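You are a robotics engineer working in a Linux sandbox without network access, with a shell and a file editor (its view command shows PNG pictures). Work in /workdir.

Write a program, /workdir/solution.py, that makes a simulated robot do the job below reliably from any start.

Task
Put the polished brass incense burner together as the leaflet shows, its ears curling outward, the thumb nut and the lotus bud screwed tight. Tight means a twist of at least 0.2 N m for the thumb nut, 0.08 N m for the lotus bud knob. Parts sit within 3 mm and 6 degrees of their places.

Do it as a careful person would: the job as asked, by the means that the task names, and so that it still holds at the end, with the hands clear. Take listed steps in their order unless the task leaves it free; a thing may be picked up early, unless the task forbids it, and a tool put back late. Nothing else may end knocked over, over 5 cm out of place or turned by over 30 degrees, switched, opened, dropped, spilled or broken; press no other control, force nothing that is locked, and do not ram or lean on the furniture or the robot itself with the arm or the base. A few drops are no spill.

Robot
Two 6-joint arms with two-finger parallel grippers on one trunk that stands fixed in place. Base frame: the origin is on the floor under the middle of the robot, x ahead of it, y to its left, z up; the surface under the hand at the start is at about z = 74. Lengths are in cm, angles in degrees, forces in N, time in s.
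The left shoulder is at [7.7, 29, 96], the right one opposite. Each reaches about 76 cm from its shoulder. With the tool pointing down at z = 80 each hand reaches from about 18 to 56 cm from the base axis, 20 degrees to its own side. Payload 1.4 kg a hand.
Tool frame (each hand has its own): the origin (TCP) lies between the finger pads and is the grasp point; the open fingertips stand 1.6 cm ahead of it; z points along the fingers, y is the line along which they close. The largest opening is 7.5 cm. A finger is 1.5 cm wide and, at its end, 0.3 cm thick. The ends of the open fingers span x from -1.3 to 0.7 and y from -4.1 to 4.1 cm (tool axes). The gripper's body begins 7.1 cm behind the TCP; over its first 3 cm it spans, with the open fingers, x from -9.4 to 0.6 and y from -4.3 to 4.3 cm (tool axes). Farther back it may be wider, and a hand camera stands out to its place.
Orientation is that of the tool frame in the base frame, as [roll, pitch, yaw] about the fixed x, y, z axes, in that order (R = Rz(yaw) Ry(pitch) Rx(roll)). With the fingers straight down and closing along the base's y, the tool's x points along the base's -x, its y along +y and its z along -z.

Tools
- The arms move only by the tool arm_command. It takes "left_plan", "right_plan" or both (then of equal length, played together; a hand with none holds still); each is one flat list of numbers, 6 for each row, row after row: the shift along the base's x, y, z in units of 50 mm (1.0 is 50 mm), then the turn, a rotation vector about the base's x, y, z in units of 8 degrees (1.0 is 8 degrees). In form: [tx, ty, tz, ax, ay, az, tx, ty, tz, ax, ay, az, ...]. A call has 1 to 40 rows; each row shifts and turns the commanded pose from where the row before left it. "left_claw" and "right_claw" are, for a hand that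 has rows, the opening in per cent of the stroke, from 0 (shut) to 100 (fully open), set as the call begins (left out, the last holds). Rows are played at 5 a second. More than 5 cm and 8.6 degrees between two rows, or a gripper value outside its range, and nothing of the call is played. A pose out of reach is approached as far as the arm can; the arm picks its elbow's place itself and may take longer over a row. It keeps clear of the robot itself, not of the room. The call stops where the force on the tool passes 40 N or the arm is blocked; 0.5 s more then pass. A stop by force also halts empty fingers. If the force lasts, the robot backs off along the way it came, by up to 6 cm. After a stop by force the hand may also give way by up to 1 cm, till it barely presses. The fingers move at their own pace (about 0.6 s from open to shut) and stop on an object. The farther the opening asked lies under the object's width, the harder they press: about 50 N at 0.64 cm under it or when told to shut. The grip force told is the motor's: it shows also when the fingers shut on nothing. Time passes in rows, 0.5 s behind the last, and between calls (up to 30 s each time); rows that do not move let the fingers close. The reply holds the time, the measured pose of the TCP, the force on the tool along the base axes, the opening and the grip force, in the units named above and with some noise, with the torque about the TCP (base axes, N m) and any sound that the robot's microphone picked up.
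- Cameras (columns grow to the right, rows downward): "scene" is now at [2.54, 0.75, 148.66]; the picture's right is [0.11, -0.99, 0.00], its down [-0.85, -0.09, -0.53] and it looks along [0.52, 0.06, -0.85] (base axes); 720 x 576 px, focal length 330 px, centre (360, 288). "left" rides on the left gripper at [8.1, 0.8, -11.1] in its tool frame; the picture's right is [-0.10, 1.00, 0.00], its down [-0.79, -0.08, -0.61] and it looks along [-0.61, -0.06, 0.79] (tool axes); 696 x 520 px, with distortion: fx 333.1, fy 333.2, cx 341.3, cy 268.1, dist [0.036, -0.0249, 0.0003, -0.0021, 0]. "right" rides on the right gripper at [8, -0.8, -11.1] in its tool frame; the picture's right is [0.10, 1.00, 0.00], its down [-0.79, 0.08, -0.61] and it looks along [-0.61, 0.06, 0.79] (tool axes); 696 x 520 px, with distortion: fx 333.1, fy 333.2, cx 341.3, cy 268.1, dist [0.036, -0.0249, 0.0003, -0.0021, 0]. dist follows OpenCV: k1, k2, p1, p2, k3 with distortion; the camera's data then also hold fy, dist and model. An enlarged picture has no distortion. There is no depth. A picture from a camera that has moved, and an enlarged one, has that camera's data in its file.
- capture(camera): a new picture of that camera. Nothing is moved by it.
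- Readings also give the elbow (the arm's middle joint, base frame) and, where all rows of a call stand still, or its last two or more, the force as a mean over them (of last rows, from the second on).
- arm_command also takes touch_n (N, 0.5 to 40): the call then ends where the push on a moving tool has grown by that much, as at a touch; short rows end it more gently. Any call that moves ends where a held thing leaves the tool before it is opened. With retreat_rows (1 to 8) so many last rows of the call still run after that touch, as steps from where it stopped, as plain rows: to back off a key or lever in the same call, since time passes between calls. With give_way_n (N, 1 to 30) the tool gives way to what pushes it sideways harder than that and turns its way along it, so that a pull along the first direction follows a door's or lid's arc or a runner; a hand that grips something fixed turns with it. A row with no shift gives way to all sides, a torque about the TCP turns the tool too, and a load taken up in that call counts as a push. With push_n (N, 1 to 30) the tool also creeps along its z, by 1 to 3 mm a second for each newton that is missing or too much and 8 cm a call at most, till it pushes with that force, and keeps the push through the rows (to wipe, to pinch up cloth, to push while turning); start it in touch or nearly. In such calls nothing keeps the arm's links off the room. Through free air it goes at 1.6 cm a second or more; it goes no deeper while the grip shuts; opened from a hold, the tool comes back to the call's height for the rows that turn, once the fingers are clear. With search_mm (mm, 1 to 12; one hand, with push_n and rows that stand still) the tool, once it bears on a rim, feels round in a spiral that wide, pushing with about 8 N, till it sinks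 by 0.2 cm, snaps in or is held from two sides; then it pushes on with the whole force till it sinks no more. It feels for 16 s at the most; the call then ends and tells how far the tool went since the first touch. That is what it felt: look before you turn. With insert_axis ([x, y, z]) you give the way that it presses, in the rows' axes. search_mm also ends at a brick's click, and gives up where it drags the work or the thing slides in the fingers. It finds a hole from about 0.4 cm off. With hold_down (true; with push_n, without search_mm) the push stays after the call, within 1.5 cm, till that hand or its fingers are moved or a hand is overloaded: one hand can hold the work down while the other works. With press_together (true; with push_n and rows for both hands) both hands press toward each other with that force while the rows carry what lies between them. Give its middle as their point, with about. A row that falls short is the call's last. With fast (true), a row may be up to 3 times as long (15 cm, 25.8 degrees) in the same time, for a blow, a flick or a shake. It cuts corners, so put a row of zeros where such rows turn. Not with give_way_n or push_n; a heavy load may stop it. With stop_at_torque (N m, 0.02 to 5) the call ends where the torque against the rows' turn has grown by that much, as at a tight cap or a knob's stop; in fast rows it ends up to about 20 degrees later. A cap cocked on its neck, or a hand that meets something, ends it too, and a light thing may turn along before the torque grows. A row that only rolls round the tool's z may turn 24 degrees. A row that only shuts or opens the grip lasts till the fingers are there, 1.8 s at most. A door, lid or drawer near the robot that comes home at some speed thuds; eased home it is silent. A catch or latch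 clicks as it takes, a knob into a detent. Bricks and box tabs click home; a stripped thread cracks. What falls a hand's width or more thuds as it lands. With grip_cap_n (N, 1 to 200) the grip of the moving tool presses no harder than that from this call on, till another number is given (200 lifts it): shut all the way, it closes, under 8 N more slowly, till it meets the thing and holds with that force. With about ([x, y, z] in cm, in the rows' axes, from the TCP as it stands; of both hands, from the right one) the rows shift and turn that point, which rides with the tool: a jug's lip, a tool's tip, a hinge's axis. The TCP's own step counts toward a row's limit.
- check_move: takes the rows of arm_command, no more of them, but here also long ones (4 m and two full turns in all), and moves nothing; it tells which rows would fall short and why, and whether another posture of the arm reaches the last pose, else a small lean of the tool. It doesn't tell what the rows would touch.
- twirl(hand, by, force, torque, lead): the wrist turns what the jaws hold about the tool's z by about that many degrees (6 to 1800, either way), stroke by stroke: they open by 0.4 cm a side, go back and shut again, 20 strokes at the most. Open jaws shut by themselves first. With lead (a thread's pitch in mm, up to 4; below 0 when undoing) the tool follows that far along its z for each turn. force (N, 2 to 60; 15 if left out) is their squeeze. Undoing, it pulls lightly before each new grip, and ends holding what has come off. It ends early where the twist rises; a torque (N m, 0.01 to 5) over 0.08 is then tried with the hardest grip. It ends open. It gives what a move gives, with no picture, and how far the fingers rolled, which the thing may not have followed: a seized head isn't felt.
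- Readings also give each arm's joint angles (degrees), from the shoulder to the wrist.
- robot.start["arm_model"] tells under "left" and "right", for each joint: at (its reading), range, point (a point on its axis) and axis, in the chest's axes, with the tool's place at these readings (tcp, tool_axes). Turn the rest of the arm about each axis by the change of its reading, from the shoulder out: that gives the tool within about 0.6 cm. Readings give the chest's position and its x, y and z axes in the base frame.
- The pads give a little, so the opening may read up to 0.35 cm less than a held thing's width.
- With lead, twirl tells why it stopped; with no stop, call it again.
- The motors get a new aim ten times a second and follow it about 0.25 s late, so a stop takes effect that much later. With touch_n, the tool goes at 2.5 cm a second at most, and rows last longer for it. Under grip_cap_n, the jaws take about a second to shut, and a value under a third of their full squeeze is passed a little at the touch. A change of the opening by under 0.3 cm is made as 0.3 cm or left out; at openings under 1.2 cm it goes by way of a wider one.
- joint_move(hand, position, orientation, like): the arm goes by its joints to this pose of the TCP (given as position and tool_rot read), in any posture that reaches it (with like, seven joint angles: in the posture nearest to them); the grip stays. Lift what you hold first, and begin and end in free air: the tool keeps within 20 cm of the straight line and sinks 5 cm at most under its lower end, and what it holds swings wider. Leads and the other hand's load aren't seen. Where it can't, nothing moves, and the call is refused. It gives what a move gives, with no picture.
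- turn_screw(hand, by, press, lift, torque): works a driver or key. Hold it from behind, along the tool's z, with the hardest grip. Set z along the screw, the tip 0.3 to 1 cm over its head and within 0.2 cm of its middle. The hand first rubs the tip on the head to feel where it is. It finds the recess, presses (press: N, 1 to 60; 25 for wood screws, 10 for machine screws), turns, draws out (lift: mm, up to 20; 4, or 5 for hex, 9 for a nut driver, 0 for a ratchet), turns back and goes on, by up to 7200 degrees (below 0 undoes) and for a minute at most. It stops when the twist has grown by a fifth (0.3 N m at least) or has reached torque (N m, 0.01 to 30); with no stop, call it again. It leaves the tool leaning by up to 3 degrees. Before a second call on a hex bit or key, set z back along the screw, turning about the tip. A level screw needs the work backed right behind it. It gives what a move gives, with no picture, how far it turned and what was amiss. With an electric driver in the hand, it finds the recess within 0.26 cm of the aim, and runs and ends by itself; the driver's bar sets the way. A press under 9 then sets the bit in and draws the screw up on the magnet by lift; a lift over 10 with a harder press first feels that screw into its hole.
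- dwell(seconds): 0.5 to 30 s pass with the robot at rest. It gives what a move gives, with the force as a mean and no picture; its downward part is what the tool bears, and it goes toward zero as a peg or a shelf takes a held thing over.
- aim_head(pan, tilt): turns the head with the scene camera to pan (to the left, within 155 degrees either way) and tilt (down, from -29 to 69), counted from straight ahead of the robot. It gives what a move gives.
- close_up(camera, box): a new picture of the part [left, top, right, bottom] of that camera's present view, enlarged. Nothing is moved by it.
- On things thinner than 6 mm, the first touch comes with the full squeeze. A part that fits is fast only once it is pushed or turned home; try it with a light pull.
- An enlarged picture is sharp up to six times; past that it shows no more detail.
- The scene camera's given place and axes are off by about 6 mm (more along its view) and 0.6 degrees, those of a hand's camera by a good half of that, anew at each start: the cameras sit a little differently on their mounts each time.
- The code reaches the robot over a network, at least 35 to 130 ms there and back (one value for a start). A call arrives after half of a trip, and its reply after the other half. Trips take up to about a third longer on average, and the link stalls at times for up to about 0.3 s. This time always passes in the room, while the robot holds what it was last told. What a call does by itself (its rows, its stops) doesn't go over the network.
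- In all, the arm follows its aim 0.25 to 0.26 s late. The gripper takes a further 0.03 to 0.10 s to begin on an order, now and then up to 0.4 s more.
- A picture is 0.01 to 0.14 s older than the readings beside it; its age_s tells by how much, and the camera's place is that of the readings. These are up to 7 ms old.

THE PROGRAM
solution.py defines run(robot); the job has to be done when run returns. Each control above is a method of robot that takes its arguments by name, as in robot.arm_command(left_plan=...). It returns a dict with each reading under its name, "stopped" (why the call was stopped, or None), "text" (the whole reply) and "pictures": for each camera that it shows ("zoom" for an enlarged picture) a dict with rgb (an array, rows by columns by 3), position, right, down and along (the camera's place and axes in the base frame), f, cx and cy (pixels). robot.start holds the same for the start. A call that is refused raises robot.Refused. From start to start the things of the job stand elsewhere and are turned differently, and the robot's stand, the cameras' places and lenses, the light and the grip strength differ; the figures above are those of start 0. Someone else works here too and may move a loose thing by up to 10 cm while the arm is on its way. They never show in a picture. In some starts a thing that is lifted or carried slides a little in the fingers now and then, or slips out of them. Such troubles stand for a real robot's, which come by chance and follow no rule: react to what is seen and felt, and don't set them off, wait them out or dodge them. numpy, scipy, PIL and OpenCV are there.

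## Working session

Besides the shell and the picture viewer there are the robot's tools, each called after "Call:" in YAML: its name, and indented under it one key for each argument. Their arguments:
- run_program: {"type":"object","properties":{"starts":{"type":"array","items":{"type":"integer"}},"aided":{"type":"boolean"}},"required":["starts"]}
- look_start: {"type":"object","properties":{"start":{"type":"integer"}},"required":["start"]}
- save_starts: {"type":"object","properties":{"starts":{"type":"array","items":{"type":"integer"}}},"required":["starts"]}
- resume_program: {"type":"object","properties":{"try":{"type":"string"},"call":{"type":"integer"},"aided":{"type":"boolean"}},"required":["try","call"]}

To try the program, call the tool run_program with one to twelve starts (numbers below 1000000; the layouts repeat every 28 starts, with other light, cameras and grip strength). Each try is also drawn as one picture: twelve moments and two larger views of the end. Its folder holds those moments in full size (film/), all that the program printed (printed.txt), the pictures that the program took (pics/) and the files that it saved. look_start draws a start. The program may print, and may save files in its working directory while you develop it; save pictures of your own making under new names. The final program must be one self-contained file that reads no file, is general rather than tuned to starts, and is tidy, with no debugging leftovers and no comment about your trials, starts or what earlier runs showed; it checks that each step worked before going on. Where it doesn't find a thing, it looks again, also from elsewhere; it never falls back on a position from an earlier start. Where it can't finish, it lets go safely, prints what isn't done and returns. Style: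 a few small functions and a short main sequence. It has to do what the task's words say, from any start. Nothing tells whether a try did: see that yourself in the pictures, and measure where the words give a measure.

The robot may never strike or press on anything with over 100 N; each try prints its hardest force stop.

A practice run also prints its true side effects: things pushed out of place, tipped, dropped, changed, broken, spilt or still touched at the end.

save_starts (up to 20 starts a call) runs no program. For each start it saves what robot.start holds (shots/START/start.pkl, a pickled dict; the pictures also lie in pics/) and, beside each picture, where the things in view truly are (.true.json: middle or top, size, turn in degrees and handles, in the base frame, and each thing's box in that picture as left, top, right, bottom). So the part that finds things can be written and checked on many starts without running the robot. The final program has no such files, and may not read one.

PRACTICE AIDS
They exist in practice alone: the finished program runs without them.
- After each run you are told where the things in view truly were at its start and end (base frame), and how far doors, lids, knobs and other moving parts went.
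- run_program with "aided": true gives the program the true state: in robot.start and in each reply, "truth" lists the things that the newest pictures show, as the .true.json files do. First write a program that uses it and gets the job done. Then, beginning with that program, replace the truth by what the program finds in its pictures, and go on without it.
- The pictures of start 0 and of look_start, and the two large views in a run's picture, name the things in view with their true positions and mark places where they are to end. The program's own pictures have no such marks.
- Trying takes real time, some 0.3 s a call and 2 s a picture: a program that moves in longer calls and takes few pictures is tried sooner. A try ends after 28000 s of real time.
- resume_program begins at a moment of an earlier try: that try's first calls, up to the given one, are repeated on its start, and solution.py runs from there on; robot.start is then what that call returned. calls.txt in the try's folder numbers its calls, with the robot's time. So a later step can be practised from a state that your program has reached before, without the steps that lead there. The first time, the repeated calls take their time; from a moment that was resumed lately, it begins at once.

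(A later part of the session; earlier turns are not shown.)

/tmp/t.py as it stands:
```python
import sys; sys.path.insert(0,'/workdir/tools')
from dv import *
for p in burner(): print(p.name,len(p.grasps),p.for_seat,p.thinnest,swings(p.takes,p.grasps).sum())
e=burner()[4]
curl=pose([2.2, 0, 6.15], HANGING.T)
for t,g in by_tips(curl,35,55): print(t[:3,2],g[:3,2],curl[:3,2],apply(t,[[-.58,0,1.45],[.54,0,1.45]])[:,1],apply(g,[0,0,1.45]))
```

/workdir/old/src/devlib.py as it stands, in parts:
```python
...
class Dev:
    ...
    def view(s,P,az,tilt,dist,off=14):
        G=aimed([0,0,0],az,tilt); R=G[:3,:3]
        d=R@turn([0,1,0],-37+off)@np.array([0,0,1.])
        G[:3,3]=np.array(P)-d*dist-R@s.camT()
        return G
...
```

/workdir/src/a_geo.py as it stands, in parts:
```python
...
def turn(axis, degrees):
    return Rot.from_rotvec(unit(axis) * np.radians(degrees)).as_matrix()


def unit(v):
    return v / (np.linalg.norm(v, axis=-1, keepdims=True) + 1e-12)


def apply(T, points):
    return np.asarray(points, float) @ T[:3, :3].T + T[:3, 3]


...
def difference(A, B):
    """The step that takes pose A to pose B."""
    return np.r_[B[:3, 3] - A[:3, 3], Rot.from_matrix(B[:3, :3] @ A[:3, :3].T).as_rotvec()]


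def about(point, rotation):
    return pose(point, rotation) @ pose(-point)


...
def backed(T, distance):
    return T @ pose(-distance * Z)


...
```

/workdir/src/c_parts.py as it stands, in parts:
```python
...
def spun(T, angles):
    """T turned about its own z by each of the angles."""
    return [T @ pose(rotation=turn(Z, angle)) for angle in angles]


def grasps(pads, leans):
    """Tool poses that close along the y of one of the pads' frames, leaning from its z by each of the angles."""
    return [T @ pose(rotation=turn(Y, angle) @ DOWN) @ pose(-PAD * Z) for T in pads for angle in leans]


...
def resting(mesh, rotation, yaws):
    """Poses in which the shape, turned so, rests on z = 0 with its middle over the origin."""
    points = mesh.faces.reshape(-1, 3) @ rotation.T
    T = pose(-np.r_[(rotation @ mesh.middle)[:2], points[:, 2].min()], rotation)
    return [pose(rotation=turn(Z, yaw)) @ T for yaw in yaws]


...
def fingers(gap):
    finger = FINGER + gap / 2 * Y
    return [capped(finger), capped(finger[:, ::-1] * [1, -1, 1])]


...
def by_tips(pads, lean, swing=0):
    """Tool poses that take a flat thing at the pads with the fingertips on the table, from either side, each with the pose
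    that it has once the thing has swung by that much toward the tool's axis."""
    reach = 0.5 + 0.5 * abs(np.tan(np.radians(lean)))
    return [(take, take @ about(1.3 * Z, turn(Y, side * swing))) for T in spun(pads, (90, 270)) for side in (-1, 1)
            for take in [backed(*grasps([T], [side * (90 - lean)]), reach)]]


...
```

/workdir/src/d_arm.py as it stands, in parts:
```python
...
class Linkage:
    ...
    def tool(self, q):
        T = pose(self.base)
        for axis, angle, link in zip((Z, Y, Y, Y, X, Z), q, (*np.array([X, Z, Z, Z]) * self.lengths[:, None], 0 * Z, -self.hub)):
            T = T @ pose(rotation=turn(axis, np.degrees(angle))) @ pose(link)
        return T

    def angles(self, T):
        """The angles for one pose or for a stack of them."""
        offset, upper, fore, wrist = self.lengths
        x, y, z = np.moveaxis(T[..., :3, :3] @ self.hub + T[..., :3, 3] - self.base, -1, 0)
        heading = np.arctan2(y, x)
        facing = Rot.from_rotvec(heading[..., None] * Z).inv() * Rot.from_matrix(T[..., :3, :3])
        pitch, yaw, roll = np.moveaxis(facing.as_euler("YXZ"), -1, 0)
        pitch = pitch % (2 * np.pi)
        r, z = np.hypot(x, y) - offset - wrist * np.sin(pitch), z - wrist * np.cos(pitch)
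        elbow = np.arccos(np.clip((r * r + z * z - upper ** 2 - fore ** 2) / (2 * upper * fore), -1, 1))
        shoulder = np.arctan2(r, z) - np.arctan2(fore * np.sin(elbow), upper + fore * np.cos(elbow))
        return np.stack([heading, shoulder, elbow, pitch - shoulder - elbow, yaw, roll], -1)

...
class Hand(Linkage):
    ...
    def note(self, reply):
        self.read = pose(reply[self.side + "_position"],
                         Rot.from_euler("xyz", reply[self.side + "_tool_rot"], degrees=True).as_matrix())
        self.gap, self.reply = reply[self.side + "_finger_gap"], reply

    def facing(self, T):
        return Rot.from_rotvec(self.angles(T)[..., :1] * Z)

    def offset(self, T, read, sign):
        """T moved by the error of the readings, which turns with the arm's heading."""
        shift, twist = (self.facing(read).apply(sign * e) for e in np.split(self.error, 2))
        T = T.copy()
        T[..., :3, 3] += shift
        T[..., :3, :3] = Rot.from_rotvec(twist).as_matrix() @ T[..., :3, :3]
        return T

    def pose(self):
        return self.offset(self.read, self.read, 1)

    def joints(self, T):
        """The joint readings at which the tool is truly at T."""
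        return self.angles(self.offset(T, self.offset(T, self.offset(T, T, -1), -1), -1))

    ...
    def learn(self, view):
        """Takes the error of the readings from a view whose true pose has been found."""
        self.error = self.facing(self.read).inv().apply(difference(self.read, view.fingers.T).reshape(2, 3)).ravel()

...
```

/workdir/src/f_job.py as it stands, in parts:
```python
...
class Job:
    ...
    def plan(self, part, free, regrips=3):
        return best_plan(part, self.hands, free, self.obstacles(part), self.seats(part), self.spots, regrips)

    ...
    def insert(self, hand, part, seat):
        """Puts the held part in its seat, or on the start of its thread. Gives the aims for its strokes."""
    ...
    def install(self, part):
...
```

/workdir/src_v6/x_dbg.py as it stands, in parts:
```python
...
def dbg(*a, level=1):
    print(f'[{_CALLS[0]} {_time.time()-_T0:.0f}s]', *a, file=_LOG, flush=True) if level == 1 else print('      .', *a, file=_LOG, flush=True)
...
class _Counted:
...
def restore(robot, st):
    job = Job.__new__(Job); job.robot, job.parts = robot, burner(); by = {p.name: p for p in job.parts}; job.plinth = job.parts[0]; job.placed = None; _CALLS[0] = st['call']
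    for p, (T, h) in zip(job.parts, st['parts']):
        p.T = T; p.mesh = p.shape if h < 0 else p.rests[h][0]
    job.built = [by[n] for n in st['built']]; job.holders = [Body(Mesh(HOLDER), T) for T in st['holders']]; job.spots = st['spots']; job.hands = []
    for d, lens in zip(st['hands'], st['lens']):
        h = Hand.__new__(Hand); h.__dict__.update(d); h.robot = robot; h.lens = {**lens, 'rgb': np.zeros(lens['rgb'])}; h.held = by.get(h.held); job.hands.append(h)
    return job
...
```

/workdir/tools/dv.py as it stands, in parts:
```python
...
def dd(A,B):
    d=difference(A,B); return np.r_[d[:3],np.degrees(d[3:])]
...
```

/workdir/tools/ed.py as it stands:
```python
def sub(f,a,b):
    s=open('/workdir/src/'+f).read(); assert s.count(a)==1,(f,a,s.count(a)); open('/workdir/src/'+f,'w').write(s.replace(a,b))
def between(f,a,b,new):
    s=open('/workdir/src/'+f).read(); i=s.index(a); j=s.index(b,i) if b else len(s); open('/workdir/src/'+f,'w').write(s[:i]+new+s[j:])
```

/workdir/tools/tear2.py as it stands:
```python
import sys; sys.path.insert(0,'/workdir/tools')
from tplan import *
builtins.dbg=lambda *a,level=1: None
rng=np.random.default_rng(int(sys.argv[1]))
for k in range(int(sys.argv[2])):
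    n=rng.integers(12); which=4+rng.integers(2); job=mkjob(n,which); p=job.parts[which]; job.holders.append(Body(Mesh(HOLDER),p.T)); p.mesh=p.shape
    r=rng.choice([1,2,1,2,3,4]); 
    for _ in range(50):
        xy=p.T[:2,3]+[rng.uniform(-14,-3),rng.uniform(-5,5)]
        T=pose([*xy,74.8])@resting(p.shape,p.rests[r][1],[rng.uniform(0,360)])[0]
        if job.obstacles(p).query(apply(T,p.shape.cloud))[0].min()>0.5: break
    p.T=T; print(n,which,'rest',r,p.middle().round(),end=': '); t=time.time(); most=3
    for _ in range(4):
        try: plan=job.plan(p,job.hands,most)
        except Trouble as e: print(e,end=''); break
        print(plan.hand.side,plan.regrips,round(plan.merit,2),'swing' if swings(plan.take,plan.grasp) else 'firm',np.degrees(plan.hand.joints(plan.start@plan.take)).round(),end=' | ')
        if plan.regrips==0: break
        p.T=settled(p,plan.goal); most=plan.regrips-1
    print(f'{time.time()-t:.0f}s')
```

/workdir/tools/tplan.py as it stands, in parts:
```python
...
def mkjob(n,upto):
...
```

```bash
cd /workdir; export OMP_NUM_THREADS=1; cat > /tmp/p.py <<'E'
import sys; sys.path.insert(0,'/workdir/tools')
from ed import *
sub('c_parts.py','turn(Y, side * swing)','turn(Y, -side * swing)')
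between('d_arm.py','    def angles(self, T):','        r, z = np.hypot','''    def facing(self, T):
        """The turn about the vertical that gives the arm its heading, for one pose or for a stack of them."""
        way = unit((T[..., :3, :3] @ self.hub + T[..., :3, 3] - self.base) * [1, 1, 0])
        return np.stack([way, way[..., [1, 0, 2]] * [-1, 1, 0], 0 * way + Z], -1)

    def angles(self, T):
        """The angles for one pose or for a stack of them."""
        offset, upper, fore, wrist = self.lengths
        x, y, z = np.moveaxis(T[..., :3, :3] @ self.hub + T[..., :3, 3] - self.base, -1, 0)
        R = np.moveaxis(self.facing(T).swapaxes(-1, -2) @ T[..., :3, :3], (-2, -1), (0, 1))
        pitch, yaw, roll = np.arctan2(R[0, 2], R[2, 2]) % (2 * np.pi), np.arcsin(-R[1, 2].clip(-1, 1)), np.arctan2(R[1, 0], R[1, 1])
''')
sub('d_arm.py','np.stack([heading, shoulder,','np.stack([np.arctan2(y, x), shoulder,')
between('d_arm.py','''    def facing(self, T):
        return Rot''','    def pose(self)','''    def offset(self, T, read, sign):
        """T moved by the error of the readings, which turns with the arm's heading."""
        facing, T = self.facing(read), T.copy()
        T[..., :3, 3] += facing @ self.error[:3] * sign
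        T[..., :3, :3] = facing @ Rot.from_rotvec(sign * self.error[3:]).as_matrix() @ facing.swapaxes(-1, -2) @ T[..., :3, :3]
        return T

''')
sub('d_arm.py','self.error = self.facing(self.read).inv().apply(difference(self.read, view.fingers.T).reshape(2, 3)).ravel()','self.error = (difference(self.read, view.fingers.T).reshape(2, 3) @ self.facing(self.read)).ravel()')
E
python3 /tmp/p.py; python3 /tmp/t.py | tail -4; cat > /tmp/t2.py <<'E'
import sys; sys.path.insert(0,'/workdir/tools')
from tplan import *
import cProfile,pstats
job=mkjob(11,5); p=job.parts[5]; p.mesh=p.shape; p.T=pose([53,-13,74.8])@resting(p.shape,p.rests[1][1],[40])[0]
h=job.hands[0]; q=np.radians([20,30,80,40,-30,70]); print(np.degrees(h.angles(h.tool(q))))
h.error=np.array([1,.5,-.3,.05,-.08,.03]); T=h.tool(q); h.read=h.tool(h.joints(T)); print(dd(T,h.pose())); h.error*=0
cProfile.run('job.plan(p,job.hands)','/tmp/prof'); pstats.Stats('/tmp/prof').sort_stats('cumtime').print_stats(14)
E
timeout 300 python3 /tmp/t2.py | cut -c1-150
```

```text
[-0.43  0.82 -0.38] [-0.75  0.   -0.66] [0.75 0.   0.66] [ 0.25 -0.39] [ 2.2  -0.2   6.15]
[-0.43 -0.82 -0.38] [-0.75 -0.   -0.66] [0.75 0.   0.66] [ 0.41 -0.23] [2.2  0.2  6.15]
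[-0.43 -0.82 -0.38] [-0.75 -0.   -0.66] [0.75 0.   0.66] [-0.25  0.39] [2.2  0.2  6.15]
[-0.43  0.82 -0.38] [-0.75  0.   -0.66] [0.75 0.   0.66] [-0.41  0.23] [ 2.2  -0.2   6.15]
[ 20.  30.  80.  40. -30.  70.]
[-0.  0.  0.  0.  0.  0.]
plan second ear [-1.0, -1.0, -1.0, 1.0] right 1 [ 16  60  50  55 -13 -40] [ 55  58  55  58 -18 -62] [28.  8. 74.] [1.  0.2 0. ]
Sat Dec 26 01:06:49 2026    /tmp/prof

         644608 function calls (644462 primitive calls) in 13.916 seconds

   Ordered by: cumulative time
   List reduced from 212 to 14 due to restriction <14>

   ncalls  tottime  percall  cumtime  percall filename:lineno(function)
        1    0.000    0.000   13.916   13.916 {built-in method builtins.exec}
        1    0.000    0.000   13.916   13.916 <string>:1(<module>)
        1    0.006    0.006   13.916   13.916 /workdir/src/f_job.py:46(plan)
        1    0.039    0.039   13.909   13.909 /workdir/src/e_plan.py:124(best_plan)
       10    3.250    0.325   12.175    1.217 /workdir/src/e_plan.py:14(handiness)
       22    1.666    0.076    6.485    0.295 /workdir/src/d_arm.py:102(ease)
       50    0.002    0.000    3.512    0.070 /workdir/src/d_arm.py:98(joints)
      150    1.514    0.010    2.617    0.017 /workdir/src/d_arm.py:88(offset)
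    23006    2.120    0.000    2.120    0.000 {method 'reduce' of 'numpy.ufunc' objects}
      672    0.007    0.000    1.821    0.003 {method 'min' of 'numpy.ndarray' objects}
      200    0.975    0.005    1.814    0.009 /workdir/src/d_arm.py:43(angles)
      350    1.134    0.003    1.674    0.005 /workdir/src/d_arm.py:38(facing)
        1    0.019    0.019    1.245    1.245 /workdir/src/e_plan.py:87(lay_downs)
```

```bash
cd /workdir; export OMP_NUM_THREADS=1; cat > /tmp/p.py <<'E'
import sys; sys.path.insert(0,'/workdir/tools')
from ed import *
between('c_parts.py','    reach = 0.5 + 0.5','def make_ear','''    slope = np.tan(np.radians(lean))
    return [(take, about(T[:3, 3], turn(T[:3, 1], -side * swing)) @ take) for T in spun(pads, (90, 270)) for side in (-1, 1)
            for take in [backed(*grasps([backed(T, 0.55 * slope)], [side * (90 - lean)]), 0.5 + 0.5 * abs(slope))]]


''')
E
python3 /tmp/p.py; python3 /tmp/t.py | tail -4; cat > tools/exp4.py <<'E'
def run(robot):
    robot = _Counted(robot)
    job = restore(robot, STATE); _CALLS[0]=284
    for h in job.hands: h.note(robot.start)
    try: job.install(job.parts[4])
    except Trouble as t: dbg('TROUBLE',t)
E
python3 tools/build.py dev tools/exp4.py runs/033_start0/ck_flat.pkl; (timeout 570 python3 -u tools/tear2.py 1 24 > /tmp/tear2.txt 2>&1 &)
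```

```text
[-0.43  0.82 -0.38] [-0.75 -0.   -0.66] [0.75 0.   0.66] [ 0.25 -0.39] [ 2.11 -0.32  6.07]
[-0.43 -0.82 -0.38] [-0.75  0.   -0.66] [0.75 0.   0.66] [ 0.41 -0.23] [2.11 0.32 6.07]
[-0.43 -0.82 -0.38] [-0.75  0.   -0.66] [0.75 0.   0.66] [-0.25  0.39] [2.11 0.32 6.07]
[-0.43  0.82 -0.38] [-0.75 -0.   -0.66] [0.75 0.   0.66] [-0.41  0.23] [ 2.11 -0.32  6.07]
resume at call 290
```

Call:
resume_program:
  try: "033_start0"
  call: 284

```text
start 0: the program ran to its end; ended at 853 s after 9 calls; force stops 0; side effects: none; picture: runs/036_start0/film.png
truly, at the start (base frame, cm): brass plinth middle [52.0, 9.6, 79.0], turned -109.0 degrees; burner stem middle [35.3, 36.2, 76.4], turned -44.0 degrees; burner bowl middle [54.5, 43.6, 78.1], turned -156.0 degrees; burner ear middle [57.2, -10.1, 78.3], turned 90.0 degrees; burner ear middle [57.2, -19.9, 78.3], turned -90.0 degrees; pierced burner lid middle [42.3, -10.9, 77.6], turned -60.0 degrees; thumb nut middle [50.5, -22.5, 76.3], turned -90.0 degrees; lotus bud knob middle [59.1, -32.1, 75.4], turned 91.0 degrees; long red lacquer board middle [49.3, 33.6, 74.4], turned -86.0 degrees; square red lacquer board middle [51.0, -15.0, 75.3], turned -90.0 degrees
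truly, at the end (base frame, cm): brass plinth middle [28.1, -6.7, 79.0], turned -63.0 degrees; burner bowl middle [28.1, -6.8, 83.5], turned 116.0 degrees; burner ear middle [57.2, -10.1, 78.3], turned 90.0 degrees; burner ear middle [30.2, -35.2, 74.3], turned 11.0 degrees; pierced burner lid middle [42.3, -10.9, 77.6], turned -61.0 degrees; thumb nut middle [28.1, -6.7, 84.1], turned -77.0 degrees; lotus bud knob middle [59.1, -32.1, 75.4], turned 91.0 degrees; square red lacquer board middle [51.0, -15.0, 75.3], turned -90.0 degrees; long red lacquer board middle [49.3, 33.6, 74.4], turned -86.0 degrees
```

```bash
cd /workdir; cut -c1-210 runs/036_start0/log.txt | grep -v '^      \.'| tail -50; cat /tmp/tear2.txt
```

```text
[284 16s] plan first ear [-1.0, 0.11, -1.0, 1.11] right 1 [  2  25 111  33 -12 -23] [ 15  23 116  32 -12 -26] [ 38. -28.  74.] [-0.9  0.5  0. ]
[287 29s] look first ear 0.82 jump [-0.39  0.91  1.49  1.66  0.87 -1.03] part [ 38.98 -31.29  74.7 ] [-0.69  0.72 -0.03] 
[287 45s] plan first ear [0.17, 1.02] right 1 [  2  28 111  29  -9 -24] [ 14  26 116  28 -10 -28] [ 38. -28.  74.] [-0.9  0.5  0. ]
[289 55s] look first ear 0.76 jump [ 0.1  -0.28  0.06  0.46  0.26 -0.07] part [ 39.02 -31.28  74.66] [-0.69  0.73 -0.04] 
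[292 60s] grip first ear 0.0 38.4 [ 0.47  0.07  0.1   0.28 -0.99  0.17]
[293 61s] no grip 0.0 38.1 [-0.9, 0.0, 3.9]
[293 61s] TROUBLE the first ear is not in the fingers
5 5 rest 3 [ 44. -15.  77.]: right 1 0.06 firm [ 24.  31. 106.  22.   1. -89.] | right 0 0.9 swing [-12.  16. 140.  17. -39. -78.] | 14s
11 5 rest 1 [ 53. -13.  75.]: left 0 0.82 swing [-39.  69.  36.  40.   7.  10.] | 1s
7 4 rest 4 [55. -5. 76.]: the first ear can't be reached15s
0 5 rest 2 [46. -8. 75.]: left 1 0.11 firm [ -28.   76.   34.   59.   39. -107.] | left 1 1.02 firm [-43.  34. 102.  39.   8.  56.] | left 0 1.2 firm [ -9.  31. 112.  37.  40.  90.] | 29s
9 4 rest 4 [ 48. -20.  76.]: the first ear can't be reached11s
7 4 rest 1 [ 54. -11.  75.]: right 1 0.53 firm [ 21.  67.  36.  63. -15. -46.] | left 0 0.9 swing [ -3.  48.  95.  55.  30. -57.] | 14s
5 5 rest 1 [ 52. -18.  75.]: right 1 1.2 firm [ 10.  39.  99.   6. -19. -24.] | right 0 0.9 swing [-20.  30. 115.   7. -21. -34.] | 14s
3 5 rest 2 [54.  1. 75.]: 
```

```bash
cd /workdir; ls; wc -l src/*; ls runs | tail -20
```

```text
cache
old
pics
runs
shots
solution.py
src
src_v3
src_v4
src_v5
src_v6
start0
tools
v
   59 src/a_geo.py
  227 src/b_vis.py
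  162 src/c_parts.py
   85 src/c_z_find.py
  247 src/d_arm.py
   57 src/d_b_sight.py
  144 src/e_plan.py
  455 src/f_job.py
   46 src/g_run.py
   55 src/x_dbg.py
 1537 total
028_start5
028_start6
028_start7
028_start8
028_start9
029_start0
030_start0
030_start11
030_start12
030_start2
030_start4
030_start5
030_start7
030_start9
031_start0
032_start0
033_start0
034_start0
035_start0
036_start0
```

```bash
cd /workdir; cat src/a_geo.py src/c_parts.py
```

```text
"""Puts the brass incense burner together with two soft arms and their cameras.

Every part is known by its shape. Its pose comes from matching the shape's edges to pictures, first of the head camera
and then of the hand cameras, which also tell where the hands truly are. Lengths are in cm, poses are 4 x 4 matrices.
"""
from collections import namedtuple
from itertools import chain, product

import cv2
import numpy as np
from scipy.spatial import cKDTree
from scipy.spatial.transform import Rotation as Rot

X, Y, Z = np.eye(3)
DOWN = np.diag([-1.0, 1.0, -1.0])


def pose(place=(0, 0, 0), rotation=np.eye(3)):
    T = np.eye(4)
    T[:3, :3], T[:3, 3] = rotation, place
    return T


def turn(axis, degrees):
    return Rot.from_rotvec(unit(axis) * np.radians(degrees)).as_matrix()


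def unit(v):
    return v / (np.linalg.norm(v, axis=-1, keepdims=True) + 1e-12)


def apply(T, points):
    return np.asarray(points, float) @ T[:3, :3].T + T[:3, 3]


def nudged(T, step):
    """T shifted by step[:3] and turned about its own origin by the rotation vector step[3:] (radians)."""
    return pose(T[:3, 3] + step[:3], Rot.from_rotvec(step[3:]).as_matrix() @ T[:3, :3])


def difference(A, B):
    """The step that takes pose A to pose B."""
    return np.r_[B[:3, 3] - A[:3, 3], Rot.from_matrix(B[:3, :3] @ A[:3, :3].T).as_rotvec()]


def about(point, rotation):
    return pose(point, rotation) @ pose(-point)


def raised(T, height):
    return pose(height * Z) @ T


def backed(T, distance):
    return T @ pose(-distance * Z)


inv = np.linalg.inv
norm = np.linalg.norm


# The parts. Each one's frame has its origin in the middle of its foot and z upward, as it sits in the burner.

TABLE = 74.0
PAD = 0.7  # how far ahead of the TCP the fingers hold
LIGHT = 4  # N, the push that lets a thread take


def mouth(x, y, z, at=0.0):
    return box(x, y, z, z + 0.005, at)[1:]


def stud(r, z0, z1):
    return lathe([(0, z0), (r, z0), (r, z1 - 0.1), (r - 0.08, z1), (0, z1)], 16)


def turned(profile):
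    return lathe([(0, profile[0][1]), *profile, (0, profile[-1][1])])


def spun(T, angles):
    """T turned about its own z by each of the angles."""
    return [T @ pose(rotation=turn(Z, angle)) for angle in angles]


def grasps(pads, leans):
    """Tool poses that close along the y of one of the pads' frames, leaning from its z by each of the angles."""
    return [T @ pose(rotation=turn(Y, angle) @ DOWN) @ pose(-PAD * Z) for T in pads for angle in leans]


def swings(takes, grasps):
    """Whether the part has to swing round between the fingers to get from the take to the grasp."""
    x, y, _ = np.moveaxis(norm((takes - grasps)[..., :3, :3], axis=-2), -1, 0)
    return (x > 0.01) & (y < 0.01)


def within(degrees, of=0):
    return range(of - degrees, of + degrees + 1, 5)


def resting(mesh, rotation, yaws):
    """Poses in which the shape, turned so, rests on z = 0 with its middle over the origin."""
    points = mesh.faces.reshape(-1, 3) @ rotation.T
    T = pose(-np.r_[(rotation @ mesh.middle)[:2], points[:, 2].min()], rotation)
    return [pose(rotation=turn(Z, yaw)) @ T for yaw in yaws]


class Part(Body):
    """weight: N. width: across the grip. holds: grasps for its seat, and carries: others; each is the tool's pose, or a pair
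    of that as the fingers close and as they then hold. symmetry: the turns about its z that leave it alike. rests: the ways
    it may be found, as (shape, rotation, yaws). lays: the rotations it can be set down in. seat: its pose on its base, and
    entry: how far above that it meets the base. twist (N m) and press (N): what screws it tight."""

    def __init__(self, name, shape, weight, width, holds, symmetry, rests, lays, base=None, seat=None, entry=0, twist=0, press=0,
                 carries=()):
        super().__init__(shape)
        self.name, self.shape, self.weight, self.width = name, shape, weight, width
        self.takes, self.grasps = np.stack([np.broadcast_to(hold, (2, 4, 4)) for hold in (*holds, *carries)], axis=1)
        self.thinnest, self.for_seat = min(width, np.ptp(shape.cloud[:, 1])), len(holds)
        self.symmetry, self.rests, self.lays = symmetry, rests, lays
        self.base, self.seat, self.entry, self.twist, self.press = base, seat, entry, twist, press


ROUND, HALF, BOTH, ANY = range(0, 360, 15), range(0, 180, 15), (0, 180), (0,)
UP, LEANING, LYING, SLUMPED, OVER, HANGING = (turn(Y, angle) for angle in (0, 8, 87, 98.5, 180, -49))
FINGER = np.array([[(x1, y1, z), (x0, y1, z), (x0, y0, z), (x1, y0, z)] for z, x0, x1, y0, y1 in (
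    (-5.7, -9.0, 0.52, 0.37, 2.6), (-3.27, -4.82, 0.55, 0.2, 1.6), (-1.57, -3.12, 0.62, 0.06, 0.78),
    (-0.07, -1.91, 0.56, 0, 0.5), (1.45, -0.58, 0.54, 0, 0.27))])
HOLDER = apply(pose(rotation=turn(Y, -3)), box(2.54, 2.32, 0, 1.8))


def fingers(gap):
    finger = FINGER + gap / 2 * Y
    return [capped(finger), capped(finger[:, ::-1] * [1, -1, 1])]


def make_plinth():
    """Held by its post."""
    shape = Mesh(box(13.95, 9.87, 0, 1.3), box(11.48, 7.61, 1.3, 2.02), box(1.18, 0.62, 2.02, 8.05), stud(0.29, 8.05, 10.04))
    return Part("plinth", shape, 14, 0.9, grasps(spun(pose(5.5 * Z), range(0, 360, 90)), within(40)), ANY, [(shape, UP, HALF)], [])


def make_stem(plinth):
    """Held by its upper flange."""
    shape = Mesh(turned([(2.69, 0), (2.69, 0.4), (1.48, 0.97), (1.32, 1.5), (1.735, 1.5), (1.735, 2.67), (1.3, 2.67), (1.56, 3.23),
                         (2.09, 3.69), (2.1, 4)]), mouth(1.27, 0.77, 4))
    rests = [(shape, UP, HALF), (shape, SLUMPED, ROUND), (shape, OVER, ANY)]
    return Part("stem", shape, 3.6, 4.2, grasps(spun(pose(3.75 * Z), range(0, 360, 30)), within(135)), BOTH, rests, [UP, SLUMPED],
                plinth, pose(2.07 * Z), 7.97)


def make_bowl(plinth):
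    """Held by its rim. Far away, the fingers may meet the rim askew, and the bowl rights itself in them."""
    profile = [(2.2, 0), (3.58, 0.5), (4.59, 1.08), (5.21, 1.75), (5.73, 2.35), (5.9, 2.95), (5.86, 3.55), (5.57, 4.15), (4.96, 4.73),
               (4.64, 5.12), (4.75, 6.6), (4.37, 6.6), (4.45, 5.18), (5.2, 4.1), (5.45, 3.1), (5, 2), (3.9, 1.2), (1.33, 0.9), (1.33, 2.48)]
    shape = Mesh(turned(profile), mouth(1.2, 0.72, 2.48), *[box(1.8, 1.17, 2.57, 4.75, x) for x in (-6.5, 6.5)],
                 *[mouth(1.08, 0.62, 4.75, x) for x in (-6.7, 6.7)])
    rim = [[T for around in spun(pose(), HALF) for T in spun(around @ pose([0, 4.5, 6.3], turn(X, -skew)), BOTH)] for skew in (0, 18, 33)]
    rests = [(shape, UP, HALF), *[(shape, turn(turn(Z, angle) @ X, 18), HALF) for angle in range(0, 360, 60)]]
    holds = [pair for askew in rim for pair in zip(grasps(askew, within(50)), grasps(rim[0], within(50)))]
    return Part("bowl", shape, 9, 0.5, holds, BOTH, rests, [UP], plinth, pose(6.05 * Z), 4.0)


def make_nut(bowl):
    """Held by its knurled head."""
    shape = Mesh(turned([(0.78, 0), (0.78, 1.46), (1.36, 1.46), (1.345, 2.86), (0.8, 2.94)]))
    holds = grasps(spun(pose(2.5 * Z), BOTH), within(120)) + grasps(spun(pose(1.8 * Z), BOTH), within(55, 180))
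    rests = [(shape, UP, ANY), (shape, LYING, ROUND), (shape, OVER, ANY)]
    return Part("thumb nut", shape, 1, 2.8, holds, ROUND, rests, [LEANING, LYING, turn(Y, 112)],
                bowl, pose(2.45 * Z), 1.45, 0.26, LIGHT)


def by_tips(pads, lean, swing=0):
    """Tool poses that take a flat thing at the pads with the fingertips on the table, from either side, each with the pose
    that it has once the thing has swung by that much toward the tool's axis."""
    slope = np.tan(np.radians(lean))
    return [(take, about(T[:3, 3], turn(T[:3, 1], -side * swing)) @ take) for T in spun(pads, (90, 270)) for side in (-1, 1)
            for take in [backed(*grasps([backed(T, 0.55 * slope)], [side * (90 - lean)]), 0.5 + 0.5 * abs(slope))]]


def make_ear(name, bowl):
    """Held at its curl, by the back and the underside, which are parallel. Taken so where it lies flat, it has to be swung
    round between the fingers. The other holds only take it to where it lies handier."""
    outline = [((-0.72, 2.0), (0.69, 2.0)), ((-0.72, 3.56), (0.79, 3.42)), ((0.07, 5.71), (1.32, 4.88)),
               ((1.72, 7.1), (2.19, 5.49)), ((2.83, 6.89), (2.77, 5.21)), ((3.1, 6.52), (3.24, 5.65))]
    stacks = [capped([[(a, 0.28, b), (c, 0.28, d), (c, -0.28, d), (a, -0.28, b)] for (c, d), (a, b) in outline]),
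              box(0.82, 0.56, 0, 2.0, -0.04)]
    shape, flat, on_edge = Mesh(*stacks), [turn(X, 90), turn(X, -90)], [turn(Y, -110), turn(Y, 63)]
    curl, shaft, top = pose([2.2, 0, 6.15], HANGING.T), pose([0.35, 0, 4.35], turn(Y, 20)), pose([2.4, 0, 6.15], turn(Y, 108))
    holds = grasps(spun(curl, (90, 270)), within(45))
    holds += [pair for lean in (35, 40) for swing in (0, 30, 45, 60, 70) for pair in by_tips(curl, lean, swing)]
    carries = [pair for pads in (curl, shaft, top) for lean in range(-40, 41, 10) for pair in by_tips(pads, lean)]
    for rotation, skew in product(on_edge, (0, -20, 20)):
        carries += zip(*[grasps(spun(pose(curl[:3, 3], rotation.T @ turn(X, a)), BOTH), range(-40, 41, 10)) for a in (skew, 0)])
    rests = [(Mesh(*stacks, HOLDER), turn(Y, 3), ROUND), *[(shape, rotation, ROUND) for rotation in flat + on_edge]]
    lays = flat + [turn(X, 22) @ rotation for rotation in on_edge]
    return Part(name, shape, 0.5, 2.1, holds, ANY, rests, lays, bowl, pose([6.72, 0, 2.97]), 1.8, carries=carries)


def make_lid(bowl):
    """Held by its boss."""
    shape = Mesh(turned([(4.26, 0), (4.26, 0.7), (4.87, 0.7), (4.88, 0.96), (4.36, 1.11), (4.19, 1.7), (4.03, 2.1), (3.78, 2.4),
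                         (3.22, 2.7), (2.38, 3.0), (1.62, 3.3), (1.3, 3.44), (1.27, 4.78)]), stud(0.25, 4.78, 5.67))
    return Part("lid", shape, 3.3, 2.6, grasps([pose(4.45 * Z)], within(45)), ROUND, [(shape, UP, ANY)], [UP], bowl, pose(5.9 * Z), 0.7)


def make_bud(lid):
    """Held by its belly, and pressed hard while it is tightened, or the lid would turn along."""
    shape = Mesh(turned([(1.09, 0), (1.1, 0.25), (0.72, 0.68), (1.08, 1.25), (1.31, 1.6), (1.35, 2), (1.33, 2.4), (1.2, 2.7),
                         (0.97, 3.1), (0.58, 3.5), (0.02, 4)]))
    rests = [(shape, UP, ANY), (shape, LYING, ROUND)]
    return Part("lotus bud", shape, 1.1, 2.7, grasps(spun(pose(2.05 * Z), BOTH), within(135)), ROUND, rests, [LEANING, LYING],
                lid, pose(4.78 * Z), 0.9, 0.12, 14)


def burner():
    """The parts, in the order of the leaflet."""
    plinth = make_plinth()
    bowl = make_bowl(plinth)
    lid = make_lid(bowl)
    return [plinth, make_stem(plinth), bowl, make_nut(bowl), make_ear("first ear", bowl), make_ear("second ear", bowl), lid, make_bud(lid)]
```

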